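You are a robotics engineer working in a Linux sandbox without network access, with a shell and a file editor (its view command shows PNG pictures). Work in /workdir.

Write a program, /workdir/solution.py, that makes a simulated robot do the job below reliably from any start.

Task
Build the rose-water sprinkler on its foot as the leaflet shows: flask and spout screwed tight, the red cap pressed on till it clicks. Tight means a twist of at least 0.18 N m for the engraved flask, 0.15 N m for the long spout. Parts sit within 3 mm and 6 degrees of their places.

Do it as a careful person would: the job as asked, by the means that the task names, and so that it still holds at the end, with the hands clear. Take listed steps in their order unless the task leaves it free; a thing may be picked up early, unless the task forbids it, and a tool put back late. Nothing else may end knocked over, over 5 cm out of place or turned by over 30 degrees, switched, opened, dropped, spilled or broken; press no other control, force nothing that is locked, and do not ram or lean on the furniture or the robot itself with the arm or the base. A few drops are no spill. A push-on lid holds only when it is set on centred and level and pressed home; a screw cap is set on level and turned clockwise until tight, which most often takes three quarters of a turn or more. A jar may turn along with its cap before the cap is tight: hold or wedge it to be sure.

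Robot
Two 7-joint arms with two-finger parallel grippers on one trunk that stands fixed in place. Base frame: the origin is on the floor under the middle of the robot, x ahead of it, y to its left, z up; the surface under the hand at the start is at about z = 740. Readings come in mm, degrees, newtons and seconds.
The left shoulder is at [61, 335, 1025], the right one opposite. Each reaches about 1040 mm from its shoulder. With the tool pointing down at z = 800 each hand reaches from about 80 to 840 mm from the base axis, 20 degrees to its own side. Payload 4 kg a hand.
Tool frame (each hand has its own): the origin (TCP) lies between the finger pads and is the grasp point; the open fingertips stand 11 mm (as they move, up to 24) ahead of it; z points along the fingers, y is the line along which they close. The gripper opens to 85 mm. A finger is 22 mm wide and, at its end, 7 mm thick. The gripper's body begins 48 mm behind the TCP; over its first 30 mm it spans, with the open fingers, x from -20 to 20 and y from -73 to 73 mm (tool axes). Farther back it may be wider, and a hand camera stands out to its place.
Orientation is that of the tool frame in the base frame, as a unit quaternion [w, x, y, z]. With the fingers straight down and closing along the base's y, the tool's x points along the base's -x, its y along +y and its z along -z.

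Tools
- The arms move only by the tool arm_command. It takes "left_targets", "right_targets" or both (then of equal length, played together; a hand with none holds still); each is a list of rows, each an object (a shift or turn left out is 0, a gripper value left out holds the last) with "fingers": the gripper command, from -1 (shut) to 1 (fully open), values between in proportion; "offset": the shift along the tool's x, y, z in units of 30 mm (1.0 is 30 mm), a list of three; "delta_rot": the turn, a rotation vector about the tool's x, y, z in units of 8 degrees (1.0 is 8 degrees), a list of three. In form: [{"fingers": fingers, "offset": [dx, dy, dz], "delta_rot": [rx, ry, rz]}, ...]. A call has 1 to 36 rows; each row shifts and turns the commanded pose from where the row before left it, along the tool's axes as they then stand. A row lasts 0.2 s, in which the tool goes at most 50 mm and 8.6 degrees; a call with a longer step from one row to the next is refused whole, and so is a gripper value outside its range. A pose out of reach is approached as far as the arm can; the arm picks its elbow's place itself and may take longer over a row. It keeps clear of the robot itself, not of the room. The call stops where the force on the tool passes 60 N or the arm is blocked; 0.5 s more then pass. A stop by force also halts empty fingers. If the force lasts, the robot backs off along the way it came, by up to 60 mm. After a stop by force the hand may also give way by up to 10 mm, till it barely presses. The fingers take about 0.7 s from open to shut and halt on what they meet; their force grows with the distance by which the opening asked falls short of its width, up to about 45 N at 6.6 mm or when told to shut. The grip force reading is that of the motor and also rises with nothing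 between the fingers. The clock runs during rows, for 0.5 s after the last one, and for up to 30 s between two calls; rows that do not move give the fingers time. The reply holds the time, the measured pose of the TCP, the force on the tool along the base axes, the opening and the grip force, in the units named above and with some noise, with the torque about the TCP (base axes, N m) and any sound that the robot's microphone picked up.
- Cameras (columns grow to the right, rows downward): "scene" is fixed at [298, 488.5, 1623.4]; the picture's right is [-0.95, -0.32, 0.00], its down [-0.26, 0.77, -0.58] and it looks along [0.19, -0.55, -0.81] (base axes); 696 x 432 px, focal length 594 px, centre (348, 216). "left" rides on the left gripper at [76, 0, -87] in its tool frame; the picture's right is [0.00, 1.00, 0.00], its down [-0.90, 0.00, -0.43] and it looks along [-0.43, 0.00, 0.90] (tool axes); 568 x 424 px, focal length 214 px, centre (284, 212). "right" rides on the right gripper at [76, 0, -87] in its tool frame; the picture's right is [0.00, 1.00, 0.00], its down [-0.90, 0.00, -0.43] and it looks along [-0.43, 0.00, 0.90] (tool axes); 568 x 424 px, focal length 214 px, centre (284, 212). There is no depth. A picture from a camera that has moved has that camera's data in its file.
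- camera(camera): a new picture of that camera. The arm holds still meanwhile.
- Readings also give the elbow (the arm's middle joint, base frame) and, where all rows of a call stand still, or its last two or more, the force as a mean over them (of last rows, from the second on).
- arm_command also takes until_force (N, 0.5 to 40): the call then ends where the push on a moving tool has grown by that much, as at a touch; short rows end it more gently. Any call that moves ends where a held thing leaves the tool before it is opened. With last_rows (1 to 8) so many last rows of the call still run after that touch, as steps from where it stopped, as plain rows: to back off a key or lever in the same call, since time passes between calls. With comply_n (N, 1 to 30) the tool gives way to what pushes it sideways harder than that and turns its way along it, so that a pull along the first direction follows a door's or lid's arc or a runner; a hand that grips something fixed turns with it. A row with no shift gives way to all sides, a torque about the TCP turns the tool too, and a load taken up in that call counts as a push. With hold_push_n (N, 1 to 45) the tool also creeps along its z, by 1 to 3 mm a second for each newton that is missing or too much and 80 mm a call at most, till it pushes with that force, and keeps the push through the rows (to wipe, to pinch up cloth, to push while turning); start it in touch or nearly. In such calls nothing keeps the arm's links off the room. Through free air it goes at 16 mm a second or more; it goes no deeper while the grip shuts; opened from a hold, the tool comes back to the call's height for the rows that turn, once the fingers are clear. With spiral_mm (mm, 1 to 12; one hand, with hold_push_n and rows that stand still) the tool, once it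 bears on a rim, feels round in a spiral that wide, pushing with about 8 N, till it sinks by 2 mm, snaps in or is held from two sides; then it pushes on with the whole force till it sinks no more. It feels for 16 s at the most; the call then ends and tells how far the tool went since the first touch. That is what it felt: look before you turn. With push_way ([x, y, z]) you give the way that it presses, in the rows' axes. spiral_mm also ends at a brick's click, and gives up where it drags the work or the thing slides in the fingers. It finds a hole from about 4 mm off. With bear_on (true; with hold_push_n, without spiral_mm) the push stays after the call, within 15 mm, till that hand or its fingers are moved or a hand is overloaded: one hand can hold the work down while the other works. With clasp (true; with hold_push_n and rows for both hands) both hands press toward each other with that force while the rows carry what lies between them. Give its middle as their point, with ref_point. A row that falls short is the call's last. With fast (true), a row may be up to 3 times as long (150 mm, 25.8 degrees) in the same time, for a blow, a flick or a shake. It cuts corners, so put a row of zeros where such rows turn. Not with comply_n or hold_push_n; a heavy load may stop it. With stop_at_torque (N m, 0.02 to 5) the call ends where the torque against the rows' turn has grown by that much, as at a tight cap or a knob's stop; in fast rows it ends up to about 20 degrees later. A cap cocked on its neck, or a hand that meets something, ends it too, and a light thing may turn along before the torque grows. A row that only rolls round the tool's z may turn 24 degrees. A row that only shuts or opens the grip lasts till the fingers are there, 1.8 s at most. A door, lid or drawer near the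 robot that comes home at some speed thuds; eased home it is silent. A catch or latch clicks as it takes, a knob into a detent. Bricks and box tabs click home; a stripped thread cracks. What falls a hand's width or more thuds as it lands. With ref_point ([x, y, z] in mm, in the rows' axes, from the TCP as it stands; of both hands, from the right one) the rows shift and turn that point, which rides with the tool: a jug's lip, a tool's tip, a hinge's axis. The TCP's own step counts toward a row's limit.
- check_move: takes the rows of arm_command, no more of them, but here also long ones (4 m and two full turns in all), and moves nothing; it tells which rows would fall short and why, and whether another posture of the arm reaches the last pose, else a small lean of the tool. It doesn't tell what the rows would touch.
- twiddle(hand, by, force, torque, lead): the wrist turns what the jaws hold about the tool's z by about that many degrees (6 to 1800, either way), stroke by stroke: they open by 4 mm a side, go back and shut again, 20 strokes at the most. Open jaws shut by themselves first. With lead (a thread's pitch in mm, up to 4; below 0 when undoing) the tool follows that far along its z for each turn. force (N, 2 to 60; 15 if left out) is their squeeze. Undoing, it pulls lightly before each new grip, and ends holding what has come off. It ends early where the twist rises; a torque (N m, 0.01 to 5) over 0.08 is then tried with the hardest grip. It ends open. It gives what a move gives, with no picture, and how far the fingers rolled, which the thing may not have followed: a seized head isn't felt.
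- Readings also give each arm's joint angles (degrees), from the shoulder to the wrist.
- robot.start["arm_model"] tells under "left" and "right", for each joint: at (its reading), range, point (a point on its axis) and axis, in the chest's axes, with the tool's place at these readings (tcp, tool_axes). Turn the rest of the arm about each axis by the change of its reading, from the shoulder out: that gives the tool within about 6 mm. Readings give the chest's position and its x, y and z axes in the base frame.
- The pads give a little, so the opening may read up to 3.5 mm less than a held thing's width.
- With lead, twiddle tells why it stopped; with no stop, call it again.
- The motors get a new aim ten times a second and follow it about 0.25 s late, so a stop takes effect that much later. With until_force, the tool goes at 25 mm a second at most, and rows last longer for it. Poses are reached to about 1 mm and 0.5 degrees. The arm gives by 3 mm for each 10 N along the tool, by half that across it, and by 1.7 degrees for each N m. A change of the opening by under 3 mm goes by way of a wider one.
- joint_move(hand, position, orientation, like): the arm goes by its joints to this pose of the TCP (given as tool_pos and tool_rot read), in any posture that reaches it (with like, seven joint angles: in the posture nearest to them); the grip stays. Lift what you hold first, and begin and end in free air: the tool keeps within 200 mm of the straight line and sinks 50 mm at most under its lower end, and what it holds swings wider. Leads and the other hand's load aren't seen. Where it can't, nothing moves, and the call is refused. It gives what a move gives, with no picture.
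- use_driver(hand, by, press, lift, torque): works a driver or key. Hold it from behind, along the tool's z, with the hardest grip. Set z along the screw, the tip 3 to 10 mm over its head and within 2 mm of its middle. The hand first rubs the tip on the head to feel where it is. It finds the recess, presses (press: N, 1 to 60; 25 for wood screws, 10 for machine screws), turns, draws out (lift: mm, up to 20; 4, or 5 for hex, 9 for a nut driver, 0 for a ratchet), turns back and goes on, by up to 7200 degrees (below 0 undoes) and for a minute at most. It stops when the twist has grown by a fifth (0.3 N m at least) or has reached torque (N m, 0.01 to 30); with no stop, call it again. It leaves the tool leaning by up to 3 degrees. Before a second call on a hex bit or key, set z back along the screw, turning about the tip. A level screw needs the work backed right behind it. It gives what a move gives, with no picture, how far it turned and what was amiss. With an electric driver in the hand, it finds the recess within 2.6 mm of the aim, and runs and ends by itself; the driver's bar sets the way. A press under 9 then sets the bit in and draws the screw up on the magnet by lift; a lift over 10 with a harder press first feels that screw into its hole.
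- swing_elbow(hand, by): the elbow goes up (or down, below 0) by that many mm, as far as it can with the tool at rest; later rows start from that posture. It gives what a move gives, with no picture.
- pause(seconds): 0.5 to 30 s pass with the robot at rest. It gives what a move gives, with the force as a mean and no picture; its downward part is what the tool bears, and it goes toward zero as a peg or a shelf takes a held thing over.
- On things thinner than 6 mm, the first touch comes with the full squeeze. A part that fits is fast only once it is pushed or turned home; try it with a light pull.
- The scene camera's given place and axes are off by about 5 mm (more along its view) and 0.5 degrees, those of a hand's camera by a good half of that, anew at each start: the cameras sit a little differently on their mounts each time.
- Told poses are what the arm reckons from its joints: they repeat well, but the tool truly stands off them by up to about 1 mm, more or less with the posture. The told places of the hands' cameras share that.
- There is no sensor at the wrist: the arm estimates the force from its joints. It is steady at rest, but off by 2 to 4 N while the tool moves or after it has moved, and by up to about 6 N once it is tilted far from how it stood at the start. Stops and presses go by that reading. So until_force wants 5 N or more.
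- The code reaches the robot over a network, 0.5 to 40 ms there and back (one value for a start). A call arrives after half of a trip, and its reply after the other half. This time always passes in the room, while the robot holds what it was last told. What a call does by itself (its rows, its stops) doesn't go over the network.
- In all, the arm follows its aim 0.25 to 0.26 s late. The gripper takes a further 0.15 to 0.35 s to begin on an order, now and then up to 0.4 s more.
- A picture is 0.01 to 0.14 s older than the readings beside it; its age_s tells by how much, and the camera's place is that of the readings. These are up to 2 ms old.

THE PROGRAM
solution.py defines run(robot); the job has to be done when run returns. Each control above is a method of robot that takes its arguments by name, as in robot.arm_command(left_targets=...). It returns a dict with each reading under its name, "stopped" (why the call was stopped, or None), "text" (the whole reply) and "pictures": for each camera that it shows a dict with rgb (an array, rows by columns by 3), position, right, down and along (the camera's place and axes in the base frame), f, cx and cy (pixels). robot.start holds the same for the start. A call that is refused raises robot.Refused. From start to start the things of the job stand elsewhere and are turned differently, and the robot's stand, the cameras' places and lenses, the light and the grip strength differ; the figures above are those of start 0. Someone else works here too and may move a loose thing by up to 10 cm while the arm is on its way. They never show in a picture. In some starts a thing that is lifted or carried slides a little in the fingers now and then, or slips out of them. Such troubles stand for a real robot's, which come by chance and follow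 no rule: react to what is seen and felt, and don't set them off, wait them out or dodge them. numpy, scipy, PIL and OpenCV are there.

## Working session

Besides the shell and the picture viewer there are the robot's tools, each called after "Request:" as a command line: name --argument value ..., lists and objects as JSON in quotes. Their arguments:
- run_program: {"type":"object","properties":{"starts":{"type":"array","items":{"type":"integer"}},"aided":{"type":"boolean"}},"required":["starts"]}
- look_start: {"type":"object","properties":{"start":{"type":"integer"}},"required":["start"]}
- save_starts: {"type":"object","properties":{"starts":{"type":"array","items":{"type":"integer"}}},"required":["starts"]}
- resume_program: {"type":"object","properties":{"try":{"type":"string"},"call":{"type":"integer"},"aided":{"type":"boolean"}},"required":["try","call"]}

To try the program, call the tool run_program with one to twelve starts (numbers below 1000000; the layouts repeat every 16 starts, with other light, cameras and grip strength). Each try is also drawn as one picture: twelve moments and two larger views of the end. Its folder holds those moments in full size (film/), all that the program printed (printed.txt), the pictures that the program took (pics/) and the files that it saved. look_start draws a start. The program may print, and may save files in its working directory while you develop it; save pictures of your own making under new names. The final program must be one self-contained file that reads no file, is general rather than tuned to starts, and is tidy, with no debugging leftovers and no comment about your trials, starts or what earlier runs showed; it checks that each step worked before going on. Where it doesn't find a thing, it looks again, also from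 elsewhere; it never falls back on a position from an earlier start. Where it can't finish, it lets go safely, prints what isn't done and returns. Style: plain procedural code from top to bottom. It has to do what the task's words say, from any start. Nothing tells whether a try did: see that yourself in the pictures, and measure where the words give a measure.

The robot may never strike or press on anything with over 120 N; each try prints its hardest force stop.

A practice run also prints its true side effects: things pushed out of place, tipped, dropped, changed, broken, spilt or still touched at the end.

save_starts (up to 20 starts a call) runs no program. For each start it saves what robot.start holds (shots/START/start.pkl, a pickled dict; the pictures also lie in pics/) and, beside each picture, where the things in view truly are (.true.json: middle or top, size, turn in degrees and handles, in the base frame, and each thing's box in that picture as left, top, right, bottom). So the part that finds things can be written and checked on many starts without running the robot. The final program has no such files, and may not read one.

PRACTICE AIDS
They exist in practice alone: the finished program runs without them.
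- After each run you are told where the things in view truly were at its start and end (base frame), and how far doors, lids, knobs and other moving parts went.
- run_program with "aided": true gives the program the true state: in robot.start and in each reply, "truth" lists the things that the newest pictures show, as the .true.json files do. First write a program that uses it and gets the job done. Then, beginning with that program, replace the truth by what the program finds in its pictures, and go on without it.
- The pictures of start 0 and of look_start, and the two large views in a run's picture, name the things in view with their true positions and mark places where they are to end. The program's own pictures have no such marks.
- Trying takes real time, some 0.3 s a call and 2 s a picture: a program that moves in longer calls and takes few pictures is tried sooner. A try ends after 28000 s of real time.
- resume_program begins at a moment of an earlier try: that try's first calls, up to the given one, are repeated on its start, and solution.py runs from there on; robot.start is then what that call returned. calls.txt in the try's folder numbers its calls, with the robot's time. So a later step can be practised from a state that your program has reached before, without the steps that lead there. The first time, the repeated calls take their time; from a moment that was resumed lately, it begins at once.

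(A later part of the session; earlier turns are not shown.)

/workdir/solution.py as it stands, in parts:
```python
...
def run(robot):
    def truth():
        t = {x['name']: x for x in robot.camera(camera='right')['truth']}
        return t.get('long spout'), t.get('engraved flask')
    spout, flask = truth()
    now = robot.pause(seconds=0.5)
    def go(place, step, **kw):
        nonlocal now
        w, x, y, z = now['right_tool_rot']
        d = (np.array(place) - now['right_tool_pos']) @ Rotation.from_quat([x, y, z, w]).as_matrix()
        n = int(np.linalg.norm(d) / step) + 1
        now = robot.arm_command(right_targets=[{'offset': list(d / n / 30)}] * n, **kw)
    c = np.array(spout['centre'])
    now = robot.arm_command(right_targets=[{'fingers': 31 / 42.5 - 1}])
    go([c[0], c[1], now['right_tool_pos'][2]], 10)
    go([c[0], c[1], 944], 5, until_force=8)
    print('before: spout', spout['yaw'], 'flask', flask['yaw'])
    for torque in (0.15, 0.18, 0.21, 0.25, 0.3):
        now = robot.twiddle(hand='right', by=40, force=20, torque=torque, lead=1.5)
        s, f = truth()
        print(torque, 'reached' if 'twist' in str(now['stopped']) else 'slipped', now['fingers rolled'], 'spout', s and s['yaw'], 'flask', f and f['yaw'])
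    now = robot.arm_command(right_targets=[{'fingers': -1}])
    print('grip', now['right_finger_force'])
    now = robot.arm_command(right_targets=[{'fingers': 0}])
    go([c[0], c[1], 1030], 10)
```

Request:
resume_program --try "019_start1007" --call 139 --aided true

```text
start 1007: the program ran to its end; ended at 613 s after 18 calls; force stops 0; side effects: none; picture: runs/027_start1007/film.png
truly, at the start (base frame, mm): fluted cup middle [646.0, 139.0, 758.0], turned -105.0 degrees; blue ring middle [663.0, -269.0, 746.0], turned 114.0 degrees; engraved flask middle [485.0, 114.0, 792.0], turned 70.0 degrees; long spout middle [615.0, -120.0, 806.0], turned -90.0 degrees; red cap middle [706.0, -97.0, 752.0], turned -179.0 degrees; tumbler middle [625.0, -332.0, 769.0], turned -90.0 degrees; sprinkler foot middle [565.0, 30.0, 779.0], turned -90.0 degrees; tumbler middle [625.0, -413.0, 769.0], turned -90.0 degrees; red work board middle [565.0, 30.0, 751.0], turned -90.0 degrees; tumbler middle [706.0, -332.0, 769.0], turned -90.0 degrees; tumbler middle [706.0, -413.0, 769.0], turned -90.0 degrees; tumbler middle [625.0, -494.0, 769.0], turned -90.0 degrees; tumbler middle [706.0, -494.0, 769.0], turned -90.0 degrees
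truly, at the end (base frame, mm): fluted cup middle [565.0, 30.0, 792.0], turned -121.0 degrees; blue ring middle [565.0, 30.0, 864.0], turned 129.0 degrees; engraved flask middle [565.0, 30.0, 838.0], turned 47.0 degrees; long spout middle [565.0, 30.0, 924.0], turned -98.0 degrees; red cap middle [706.0, -97.0, 752.0], turned -179.0 degrees; sprinkler foot middle [565.0, 30.0, 779.0], turned -92.0 degrees; red work board middle [565.0, 30.0, 751.0], turned -90.0 degrees; sprinkler leaflet middle [915.0, -21.0, 873.0], turned -107.0 degrees
truly, parts that move: brown carton left bottom flap turns from 90 (shut) to 0 (open) degrees: 0 at the start, 0 to 0 on the way, 0 at the end; brown carton front bottom flap turns from 90 (shut) to 0 (open) degrees: 0 at the start, 0 to 0 on the way, 0 at the end; brown carton left wall turns from 90 (shut) to 0 (open) degrees: 2 at the start, 2 to 2 on the way, 2 at the end; brown carton left top flap turns from 90 (shut) to 0 (open) degrees: 0 at the start, 0 to 0 on the way, 0 at the end; brown carton front top flap turns from 90 (shut) to 0 (open) degrees: 0 at the start, 0 to 0 on the way, 0 at the end; brown carton back bottom flap turns from 90 (shut) to 0 (open) degrees: 0 at the start, 0 to 0 on the way, 0 at the end
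before: spout -97.0 flask 47.0
0.15 reached 2.0 spout -96.0 flask 48.0
0.18 reached 2.0 spout -96.0 flask 48.0
0.21 reached 17.0 spout -96.0 flask 48.0
0.25 slipped 40.0 spout -98.0 flask 47.0
0.3 slipped 40.0 spout -98.0 flask 47.0
grip 40.6
```

Request:
resume_program --try "019_start1010" --call 230 --aided true

```text
start 1010: the program ran to its end; ended at 857 s after 18 calls; force stops 0; side effects: none; picture: runs/028_start1010/film.png
truly, at the start (base frame, mm): fluted cup middle [530.0, 239.0, 758.0], turned -122.0 degrees; blue ring middle [594.0, -198.0, 758.0], turned -14.0 degrees; engraved flask middle [693.0, 134.0, 769.0], turned 95.0 degrees; long spout middle [565.0, -120.0, 806.0], turned -90.0 degrees; red cap middle [691.0, -115.0, 752.0], turned 73.0 degrees; sprinkler foot middle [515.0, 30.0, 779.0], turned -90.0 degrees; red work board middle [515.0, 30.0, 751.0], turned -90.0 degrees; tumbler middle [575.0, -332.0, 769.0], turned -90.0 degrees; sprinkler leaflet middle [827.0, 30.0, 873.0], turned -88.0 degrees; tumbler middle [656.0, -332.0, 769.0], turned -90.0 degrees; tumbler middle [575.0, -413.0, 769.0], turned -90.0 degrees
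truly, at the end (base frame, mm): fluted cup middle [515.0, 31.0, 792.0], turned -139.0 degrees; blue ring middle [515.0, 29.0, 864.0], turned -2.0 degrees; engraved flask middle [515.0, 30.0, 838.0], turned -7.0 degrees; long spout middle [515.0, 30.0, 924.0], turned -98.0 degrees; red cap middle [691.0, -115.0, 752.0], turned 73.0 degrees; sprinkler foot middle [515.0, 30.0, 779.0], turned -91.0 degrees; red work board middle [515.0, 30.0, 751.0], turned -90.0 degrees; sprinkler leaflet middle [827.0, 30.0, 873.0], turned -88.0 degrees
truly, parts that move: brown carton left bottom flap turns from 90 (shut) to 0 (open) degrees: 0 at the start, 0 to 0 on the way, 0 at the end; brown carton front bottom flap turns from 90 (shut) to 0 (open) degrees: 0 at the start, 0 to 0 on the way, 0 at the end; brown carton left wall turns from 90 (shut) to 0 (open) degrees: 2 at the start, 2 to 2 on the way, 2 at the end; brown carton left top flap turns from 90 (shut) to 0 (open) degrees: 0 at the start, 0 to 0 on the way, 0 at the end; brown carton front top flap turns from 90 (shut) to 0 (open) degrees: 0 at the start, 0 to 0 on the way, 0 at the end
before: spout -98.0 flask -8.0
0.15 reached 2.0 spout -97.0 flask -6.0
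0.18 reached 18.0 spout -98.0 flask -7.0
0.21 reached 21.0 spout -96.0 flask -5.0
0.25 reached 12.0 spout -97.0 flask -6.0
0.3 slipped 40.0 spout -98.0 flask -7.0
grip 40.5
```

Request:
resume_program --try "019_start1012" --call 138 --aided true

```text
start 1012: the program ran to its end; ended at 592 s after 18 calls; force stops 0; side effects: none; picture: runs/029_start1012/film.png
truly, at the start (base frame, mm): fluted cup middle [360.0, -142.0, 758.0], turned 58.0 degrees; blue ring middle [511.0, -31.0, 758.0], turned -93.0 degrees; engraved flask middle [498.0, 75.0, 792.0], turned 36.0 degrees; long spout middle [465.0, -220.0, 806.0], turned -90.0 degrees; red cap middle [593.0, -88.0, 752.0], turned 92.0 degrees; sprinkler foot middle [415.0, -70.0, 779.0], turned -90.0 degrees; tumbler middle [475.0, -432.0, 769.0], turned -90.0 degrees; red work board middle [415.0, -70.0, 751.0], turned -90.0 degrees; tumbler middle [556.0, -432.0, 769.0], turned -90.0 degrees; sprinkler leaflet middle [748.0, -98.0, 873.0], turned -70.0 degrees; tumbler middle [475.0, -513.0, 769.0], turned -90.0 degrees; tumbler middle [556.0, -513.0, 769.0], turned -90.0 degrees; tumbler middle [475.0, -594.0, 769.0], turned -90.0 degrees
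truly, at the end (base frame, mm): fluted cup middle [414.0, -70.0, 792.0], turned 56.0 degrees; blue ring middle [415.0, -71.0, 864.0], turned -81.0 degrees; engraved flask middle [415.0, -70.0, 838.0], turned -1.0 degrees; long spout middle [415.0, -70.0, 924.0], turned -97.0 degrees; red cap middle [593.0, -88.0, 752.0], turned 92.0 degrees; sprinkler foot middle [415.0, -70.0, 779.0], turned -92.0 degrees; red work board middle [415.0, -70.0, 751.0], turned -90.0 degrees; sprinkler leaflet middle [748.0, -98.0, 873.0], turned -70.0 degrees; unfinished tray middle [625.0, 425.0, 761.0], turned -150.0 degrees
truly, parts that move: brown carton left wall turns from 90 (shut) to 0 (open) degrees: 2 at the start, 2 to 2 on the way, 2 at the end; brown carton left bottom flap turns from 90 (shut) to 0 (open) degrees: 0 at the start, 0 to 0 on the way, 0 at the end; brown carton left top flap turns from 90 (shut) to 0 (open) degrees: 0 at the start, 0 to 0 on the way, 0 at the end
before: spout -96.0 flask -1.0
0.15 reached 2.0 spout -96.0 flask -1.0
0.18 reached 15.0 spout -95.0 flask -1.0
0.21 slipped 40.0 spout -96.0 flask -1.0
0.25 slipped 40.0 spout -96.0 flask -1.0
0.3 slipped 40.0 spout -97.0 flask -1.0
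grip 30.5
```

Request:
resume_program --try "019_start1013" --call 170 --aided true

```text
start 1013: the program ran to its end; ended at 663 s after 18 calls; force stops 0; side effects: none; picture: runs/030_start1013/film.png
truly, at the start (base frame, mm): fluted cup middle [382.0, 253.0, 758.0], turned -53.0 degrees; blue ring middle [538.0, -26.0, 758.0], turned 108.0 degrees; engraved flask middle [675.0, 74.0, 766.0], turned -87.0 degrees; long spout middle [515.0, -70.0, 806.0], turned -90.0 degrees; red cap middle [525.0, -175.0, 764.0], turned -83.0 degrees; tumbler middle [525.0, -282.0, 769.0], turned -90.0 degrees; tumbler middle [606.0, -282.0, 769.0], turned -90.0 degrees; sprinkler foot middle [465.0, 80.0, 779.0], turned -90.0 degrees; tumbler middle [525.0, -363.0, 769.0], turned -90.0 degrees; red work board middle [465.0, 80.0, 751.0], turned -90.0 degrees; tumbler middle [606.0, -363.0, 769.0], turned -90.0 degrees; tumbler middle [525.0, -444.0, 769.0], turned -90.0 degrees; tumbler middle [606.0, -444.0, 769.0], turned -90.0 degrees; sprinkler leaflet middle [804.0, 107.0, 873.0], turned -88.0 degrees
truly, at the end (base frame, mm): fluted cup middle [465.0, 80.0, 792.0], turned -54.0 degrees; blue ring middle [465.0, 81.0, 864.0], turned 105.0 degrees; engraved flask middle [465.0, 80.0, 838.0], turned 96.0 degrees; long spout middle [465.0, 80.0, 924.0], turned -91.0 degrees; red cap middle [525.0, -175.0, 764.0], turned -83.0 degrees; sprinkler foot middle [465.0, 80.0, 779.0], turned -92.0 degrees; red work board middle [465.0, 80.0, 751.0], turned -90.0 degrees; sprinkler leaflet middle [804.0, 107.0, 873.0], turned -88.0 degrees
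truly, parts that move: brown carton left bottom flap turns from 90 (shut) to 0 (open) degrees: 0 at the start, 0 to 0 on the way, 0 at the end; brown carton left wall turns from 90 (shut) to 0 (open) degrees: 2 at the start, 2 to 2 on the way, 2 at the end; brown carton front bottom flap turns from 90 (shut) to 0 (open) degrees: 0 at the start, 0 to 0 on the way, 0 at the end; brown carton left top flap turns from 90 (shut) to 0 (open) degrees: 0 at the start, 0 to 0 on the way, 0 at the end; brown carton front top flap turns from 90 (shut) to 0 (open) degrees: 0 at the start, 0 to 0 on the way, 0 at the end
before: spout -91.0 flask 96.0
0.15 slipped 40.0 spout -91.0 flask 96.0
0.18 slipped 40.0 spout -91.0 flask 96.0
0.21 slipped 40.0 spout -91.0 flask 96.0
0.25 slipped 40.0 spout -91.0 flask 96.0
0.3 slipped 40.0 spout -91.0 flask 96.0
grip 24.6
```

Request:
resume_program --try "019_start1015" --call 184 --aided true

```text
start 1015: the program ran to its end; ended at 719 s after 18 calls; force stops 0; side effects: none; picture: runs/031_start1015/film.png
truly, at the start (base frame, mm): fluted cup middle [553.0, 143.0, 758.0], turned 89.0 degrees; blue ring middle [668.0, -29.0, 746.0], turned -143.0 degrees; engraved flask middle [696.0, -213.0, 767.0], turned 91.0 degrees; long spout middle [565.0, -220.0, 806.0], turned -90.0 degrees; red cap middle [425.0, -62.0, 764.0], turned -91.0 degrees; tumbler middle [575.0, -432.0, 769.0], turned -90.0 degrees; tumbler middle [656.0, -432.0, 769.0], turned -90.0 degrees; tumbler middle [575.0, -513.0, 769.0], turned -90.0 degrees; tumbler middle [656.0, -513.0, 769.0], turned -90.0 degrees; sprinkler foot middle [515.0, -70.0, 779.0], turned -90.0 degrees; tumbler middle [575.0, -594.0, 769.0], turned -90.0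 degrees; red work board middle [515.0, -70.0, 751.0], turned -90.0 degrees; tumbler middle [656.0, -594.0, 769.0], turned -90.0 degrees
truly, at the end (base frame, mm): fluted cup middle [515.0, -71.0, 792.0], turned 57.0 degrees; blue ring middle [515.0, -70.0, 864.0], turned -114.0 degrees; engraved flask middle [515.0, -70.0, 838.0], turned -152.0 degrees; long spout middle [515.0, -70.0, 924.0], turned -95.0 degrees; red cap middle [425.0, -62.0, 764.0], turned -91.0 degrees; sprinkler foot middle [515.0, -70.0, 779.0], turned -92.0 degrees; red work board middle [515.0, -70.0, 751.0], turned -90.0 degrees; sprinkler leaflet middle [863.0, -39.0, 873.0], turned -102.0 degrees
truly, parts that move: brown carton left bottom flap turns from 90 (shut) to 0 (open) degrees: 0 at the start, 0 to 0 on the way, 0 at the end; brown carton left wall turns from 90 (shut) to 0 (open) degrees: 2 at the start, 2 to 2 on the way, 2 at the end; brown carton front bottom flap turns from 90 (shut) to 0 (open) degrees: 0 at the start, 0 to 0 on the way, 0 at the end; brown carton left top flap turns from 90 (shut) to 0 (open) degrees: 0 at the start, 0 to 0 on the way, 0 at the end
before: spout -94.0 flask -151.0
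0.15 reached 12.0 spout -94.0 flask -151.0
0.18 slipped 40.0 spout -95.0 flask -152.0
0.21 slipped 40.0 spout -95.0 flask -152.0
0.25 slipped 40.0 spout -95.0 flask -152.0
0.3 slipped 40.0 spout -95.0 flask -152.0
grip 30.7
```

```bash
cd /workdir
sed -i 's/for torque in (0.15, 0.18, 0.21, 0.25, 0.3)/for torque in (0.12, 0.15, 0.15, 0.18, 0.18, 0.21, 0.21)/' solution.py
for s in 1005 1006 1013 1010; do awk -v s=$s '/twiddle/{n=0} /camera/{n++; if(n==1) c=$1" "$2} END{print s, c}' runs/019_start$s/calls.txt; done
for d in runs/01[678]_start*; do b=$(grep -h "^bulb" $d/log.txt | head -1 | cut -d' ' -f3); t=$(grep -h "turned long spout" $d/log.txt | awk '{printf "%s ", $4}'); [ -n "$b" ] && echo "$b $t ${d#runs/}"; done | sort -n | head -16
```

```text
1005 137 524.5
1006 124 511.4
1013 158 581.7
1010 218 755.9
19.9 1083.0  016_start60
21.7 1110.0  018_start84
22.1 1091.0  018_start93
22.3 1085.0  016_start63
22.6 1093.0  016_start48
23.7 1215.0  018_start90
24.7 1081.0  018_start85
25.3 1080.0  017_start59
25.3 1097.0  016_start59
25.6 1070.0  018_start83
27.9 1073.0  018_start81
29.0 1075.0  017_start66
31.0 1075.0  018_start82
31.9 1093.0  016_start54
32.8 1086.0  016_start53
33.0 1073.0  017_start72
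```

Request:
resume_program --try "019_start1010" --call 218 --aided true

```text
start 1010: the program ran to its end; ended at 854 s after 22 calls; force stops 0; side effects: none; picture: runs/032_start1010/film.png
truly, at the start (base frame, mm): fluted cup middle [530.0, 239.0, 758.0], turned -122.0 degrees; blue ring middle [594.0, -198.0, 758.0], turned -14.0 degrees; engraved flask middle [693.0, 134.0, 769.0], turned 95.0 degrees; long spout middle [565.0, -120.0, 806.0], turned -90.0 degrees; red cap middle [691.0, -115.0, 752.0], turned 73.0 degrees; sprinkler foot middle [515.0, 30.0, 779.0], turned -90.0 degrees; red work board middle [515.0, 30.0, 751.0], turned -90.0 degrees; tumbler middle [575.0, -332.0, 769.0], turned -90.0 degrees; sprinkler leaflet middle [827.0, 30.0, 873.0], turned -88.0 degrees; tumbler middle [656.0, -332.0, 769.0], turned -90.0 degrees; tumbler middle [575.0, -413.0, 769.0], turned -90.0 degrees
truly, at the end (base frame, mm): fluted cup middle [515.0, 31.0, 792.0], turned -139.0 degrees; blue ring middle [515.0, 29.0, 864.0], turned -2.0 degrees; engraved flask middle [515.0, 30.0, 838.0], turned -7.0 degrees; long spout middle [515.0, 30.0, 924.0], turned -90.0 degrees; red cap middle [691.0, -115.0, 752.0], turned 73.0 degrees; sprinkler foot middle [515.0, 30.0, 779.0], turned -91.0 degrees; red work board middle [515.0, 30.0, 751.0], turned -90.0 degrees; sprinkler leaflet middle [827.0, 30.0, 873.0], turned -88.0 degrees
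truly, parts that move: brown carton left bottom flap turns from 90 (shut) to 0 (open) degrees: 0 at the start, 0 to 0 on the way, 0 at the end; brown carton front bottom flap turns from 90 (shut) to 0 (open) degrees: 0 at the start, 0 to 0 on the way, 0 at the end; brown carton left wall turns from 90 (shut) to 0 (open) degrees: 2 at the start, 2 to 2 on the way, 2 at the end; brown carton left top flap turns from 90 (shut) to 0 (open) degrees: 0 at the start, 0 to 0 on the way, 0 at the end; brown carton front top flap turns from 90 (shut) to 0 (open) degrees: 0 at the start, 0 to 0 on the way, 0 at the end
before: spout -81.0 flask -5.0
0.12 reached 2.0 spout -84.0 flask -6.0
0.15 reached 2.0 spout -86.0 flask -6.0
0.15 reached 2.0 spout -85.0 flask -5.0
0.18 reached 2.0 spout -87.0 flask -5.0
0.18 reached 19.0 spout -89.0 flask -7.0
0.21 reached 21.0 spout -88.0 flask -6.0
0.21 reached 17.0 spout -90.0 flask -7.0
grip 40.6
```

Request:
resume_program --try "019_start1005" --call 137 --aided true

```text
start 1005: the program ran to its end; ended at 609 s after 22 calls; force stops 0; side effects: none; picture: runs/033_start1005/film.png
truly, at the start (base frame, mm): fluted cup middle [366.0, -102.0, 758.0], turned 54.0 degrees; blue ring middle [549.0, -111.0, 758.0], turned -149.0 degrees; engraved flask middle [545.0, 63.0, 792.0], turned -109.0 degrees; long spout middle [515.0, -220.0, 806.0], turned -90.0 degrees; red cap middle [348.0, 15.0, 764.0], turned 73.0 degrees; tumbler middle [525.0, -432.0, 769.0], turned -90.0 degrees; tumbler middle [606.0, -432.0, 769.0], turned -90.0 degrees; tumbler middle [525.0, -513.0, 769.0], turned -90.0 degrees; tumbler middle [606.0, -513.0, 769.0], turned -90.0 degrees; sprinkler foot middle [465.0, -70.0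, 779.0], turned -90.0 degrees; tumbler middle [525.0, -594.0, 769.0], turned -90.0 degrees; red work board middle [465.0, -70.0, 751.0], turned -90.0 degrees; sprinkler leaflet middle [786.0, -187.0, 873.0], turned -80.0 degrees; tumbler middle [606.0, -594.0, 769.0], turned -90.0 degrees; unfinished tray middle [675.0, 425.0, 761.0], turned -150.0 degrees; shipping label middle [643.0, -720.0, 815.0], turned -90.0 degrees
truly, at the end (base frame, mm): fluted cup middle [465.0, -70.0, 792.0], turned 7.0 degrees; blue ring middle [466.0, -70.0, 864.0], turned -124.0 degrees; engraved flask middle [465.0, -70.0, 838.0], turned -146.0 degrees; long spout middle [465.0, -70.0, 924.0], turned -86.0 degrees; red cap middle [348.0, 15.0, 764.0], turned 73.0 degrees; sprinkler foot middle [465.0, -70.0, 779.0], turned -92.0 degrees; red work board middle [465.0, -70.0, 751.0], turned -90.0 degrees; sprinkler leaflet middle [786.0, -187.0, 873.0], turned -80.0 degrees; unfinished tray middle [675.0, 425.0, 761.0], turned -150.0 degrees
truly, parts that move: brown carton left bottom flap turns from 90 (shut) to 0 (open) degrees: 0 at the start, 0 to 0 on the way, 0 at the end; brown carton left wall turns from 90 (shut) to 0 (open) degrees: 2 at the start, 2 to 2 on the way, 2 at the end; brown carton front bottom flap turns from 90 (shut) to 0 (open) degrees: 0 at the start, 0 to 0 on the way, 0 at the end; brown carton left top flap turns from 90 (shut) to 0 (open) degrees: 0 at the start, 0 to 0 on the way, 0 at the end
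before: spout -82.0 flask -145.0
0.12 reached 2.0 spout -81.0 flask -144.0
0.15 slipped 40.0 spout -82.0 flask -145.0
0.15 slipped 40.0 spout -83.0 flask -145.0
0.18 slipped 40.0 spout -84.0 flask -146.0
0.18 slipped 40.0 spout -85.0 flask -146.0
0.21 slipped 40.0 spout -86.0 flask -146.0
0.21 slipped 40.0 spout -86.0 flask -146.0
grip 22.8
```

Request:
resume_program --try "019_start1006" --call 124 --aided true

```text
start 1006: the program ran to its end; ended at 589 s after 22 calls; force stops 0; side effects: none; picture: runs/034_start1006/film.png
truly, at the start (base frame, mm): fluted cup middle [624.0, 31.0, 746.0], turned -108.0 degrees; blue ring middle [505.0, -204.0, 758.0], turned -129.0 degrees; engraved flask middle [351.0, 54.0, 792.0], turned 107.0 degrees; long spout middle [515.0, -120.0, 806.0], turned -90.0 degrees; red cap middle [603.0, -33.0, 752.0], turned 52.0 degrees; tumbler middle [525.0, -332.0, 769.0], turned -90.0 degrees; sprinkler foot middle [465.0, 30.0, 779.0], turned -90.0 degrees; red work board middle [465.0, 30.0, 751.0], turned -90.0 degrees; tumbler middle [606.0, -332.0, 769.0], turned -90.0 degrees; tumbler middle [525.0, -413.0, 769.0], turned -90.0 degrees; tumbler middle [606.0, -413.0, 769.0], turned -90.0 degrees; sprinkler leaflet middle [793.0, -3.0, 873.0], turned -90.0 degrees; tumbler middle [525.0, -494.0, 769.0], turned -90.0 degrees; tumbler middle [606.0, -494.0, 769.0], turned -90.0 degrees
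truly, at the end (base frame, mm): fluted cup middle [465.0, 30.0, 792.0], turned -125.0 degrees; blue ring middle [465.0, 30.0, 864.0], turned -133.0 degrees; engraved flask middle [465.0, 30.0, 838.0], turned 96.0 degrees; long spout middle [465.0, 30.0, 924.0], turned -88.0 degrees; red cap middle [603.0, -33.0, 752.0], turned 52.0 degrees; sprinkler foot middle [465.0, 30.0, 779.0], turned -92.0 degrees; red work board middle [465.0, 30.0, 751.0], turned -90.0 degrees; sprinkler leaflet middle [793.0, -3.0, 873.0], turned -90.0 degrees; unfinished tray middle [675.0, 525.0, 761.0], turned -150.0 degrees
truly, parts that move: brown carton left bottom flap turns from 90 (shut) to 0 (open) degrees: 0 at the start, 0 to 0 on the way, 0 at the end; brown carton left wall turns from 90 (shut) to 0 (open) degrees: 2 at the start, 2 to 2 on the way, 2 at the end; brown carton front bottom flap turns from 90 (shut) to 0 (open) degrees: 0 at the start, 0 to 0 on the way, 0 at the end; brown carton left top flap turns from 90 (shut) to 0 (open) degrees: 0 at the start, 0 to 0 on the way, 0 at the end; brown carton front top flap turns from 90 (shut) to 0 (open) degrees: 0 at the start, 0 to 0 on the way, 0 at the end
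before: spout -85.0 flask 97.0
0.12 reached 2.0 spout -85.0 flask 97.0
0.15 slipped 40.0 spout -86.0 flask 97.0
0.15 slipped 40.0 spout -86.0 flask 96.0
0.18 slipped 40.0 spout -86.0 flask 96.0
0.18 slipped 40.0 spout -87.0 flask 96.0
0.21 slipped 40.0 spout -87.0 flask 96.0
0.21 slipped 40.0 spout -88.0 flask 96.0
grip 22.8
```

Request:
resume_program --try "019_start1013" --call 158 --aided true

```text
start 1013: the program ran to its end; ended at 670 s after 22 calls; force stops 0; side effects: none; picture: runs/035_start1013/film.png
truly, at the start (base frame, mm): fluted cup middle [382.0, 253.0, 758.0], turned -53.0 degrees; blue ring middle [538.0, -26.0, 758.0], turned 108.0 degrees; engraved flask middle [675.0, 74.0, 766.0], turned -87.0 degrees; long spout middle [515.0, -70.0, 806.0], turned -90.0 degrees; red cap middle [525.0, -175.0, 764.0], turned -83.0 degrees; tumbler middle [525.0, -282.0, 769.0], turned -90.0 degrees; tumbler middle [606.0, -282.0, 769.0], turned -90.0 degrees; sprinkler foot middle [465.0, 80.0, 779.0], turned -90.0 degrees; tumbler middle [525.0, -363.0, 769.0], turned -90.0 degrees; red work board middle [465.0, 80.0, 751.0], turned -90.0 degrees; tumbler middle [606.0, -363.0, 769.0], turned -90.0 degrees; tumbler middle [525.0, -444.0, 769.0], turned -90.0 degrees; tumbler middle [606.0, -444.0, 769.0], turned -90.0 degrees; sprinkler leaflet middle [804.0, 107.0, 873.0], turned -88.0 degrees
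truly, at the end (base frame, mm): fluted cup middle [465.0, 80.0, 792.0], turned -54.0 degrees; blue ring middle [465.0, 81.0, 864.0], turned 104.0 degrees; engraved flask middle [465.0, 80.0, 838.0], turned 96.0 degrees; long spout middle [465.0, 80.0, 924.0], turned -87.0 degrees; red cap middle [525.0, -175.0, 764.0], turned -83.0 degrees; sprinkler foot middle [465.0, 80.0, 779.0], turned -92.0 degrees; red work board middle [465.0, 80.0, 751.0], turned -90.0 degrees; sprinkler leaflet middle [804.0, 107.0, 873.0], turned -88.0 degrees
truly, parts that move: brown carton left bottom flap turns from 90 (shut) to 0 (open) degrees: 0 at the start, 0 to 0 on the way, 0 at the end; brown carton left wall turns from 90 (shut) to 0 (open) degrees: 2 at the start, 2 to 2 on the way, 2 at the end; brown carton front bottom flap turns from 90 (shut) to 0 (open) degrees: 0 at the start, 0 to 0 on the way, 0 at the end; brown carton left top flap turns from 90 (shut) to 0 (open) degrees: 0 at the start, 0 to 0 on the way, 0 at the end; brown carton front top flap turns from 90 (shut) to 0 (open) degrees: 0 at the start, 0 to 0 on the way, 0 at the end
before: spout -83.0 flask 96.0
0.12 reached 2.0 spout -84.0 flask 96.0
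0.15 reached 15.0 spout -83.0 flask 98.0
0.15 slipped 40.0 spout -85.0 flask 96.0
0.18 slipped 40.0 spout -86.0 flask 96.0
0.18 slipped 40.0 spout -87.0 flask 96.0
0.21 slipped 40.0 spout -87.0 flask 96.0
0.21 slipped 40.0 spout -87.0 flask 96.0
grip 24.9
```

```bash
cd /workdir && cp final_v1.py solution.py && cmp solution.py runs/019_start1000/solution.py && echo restored
```

```text
restored
```

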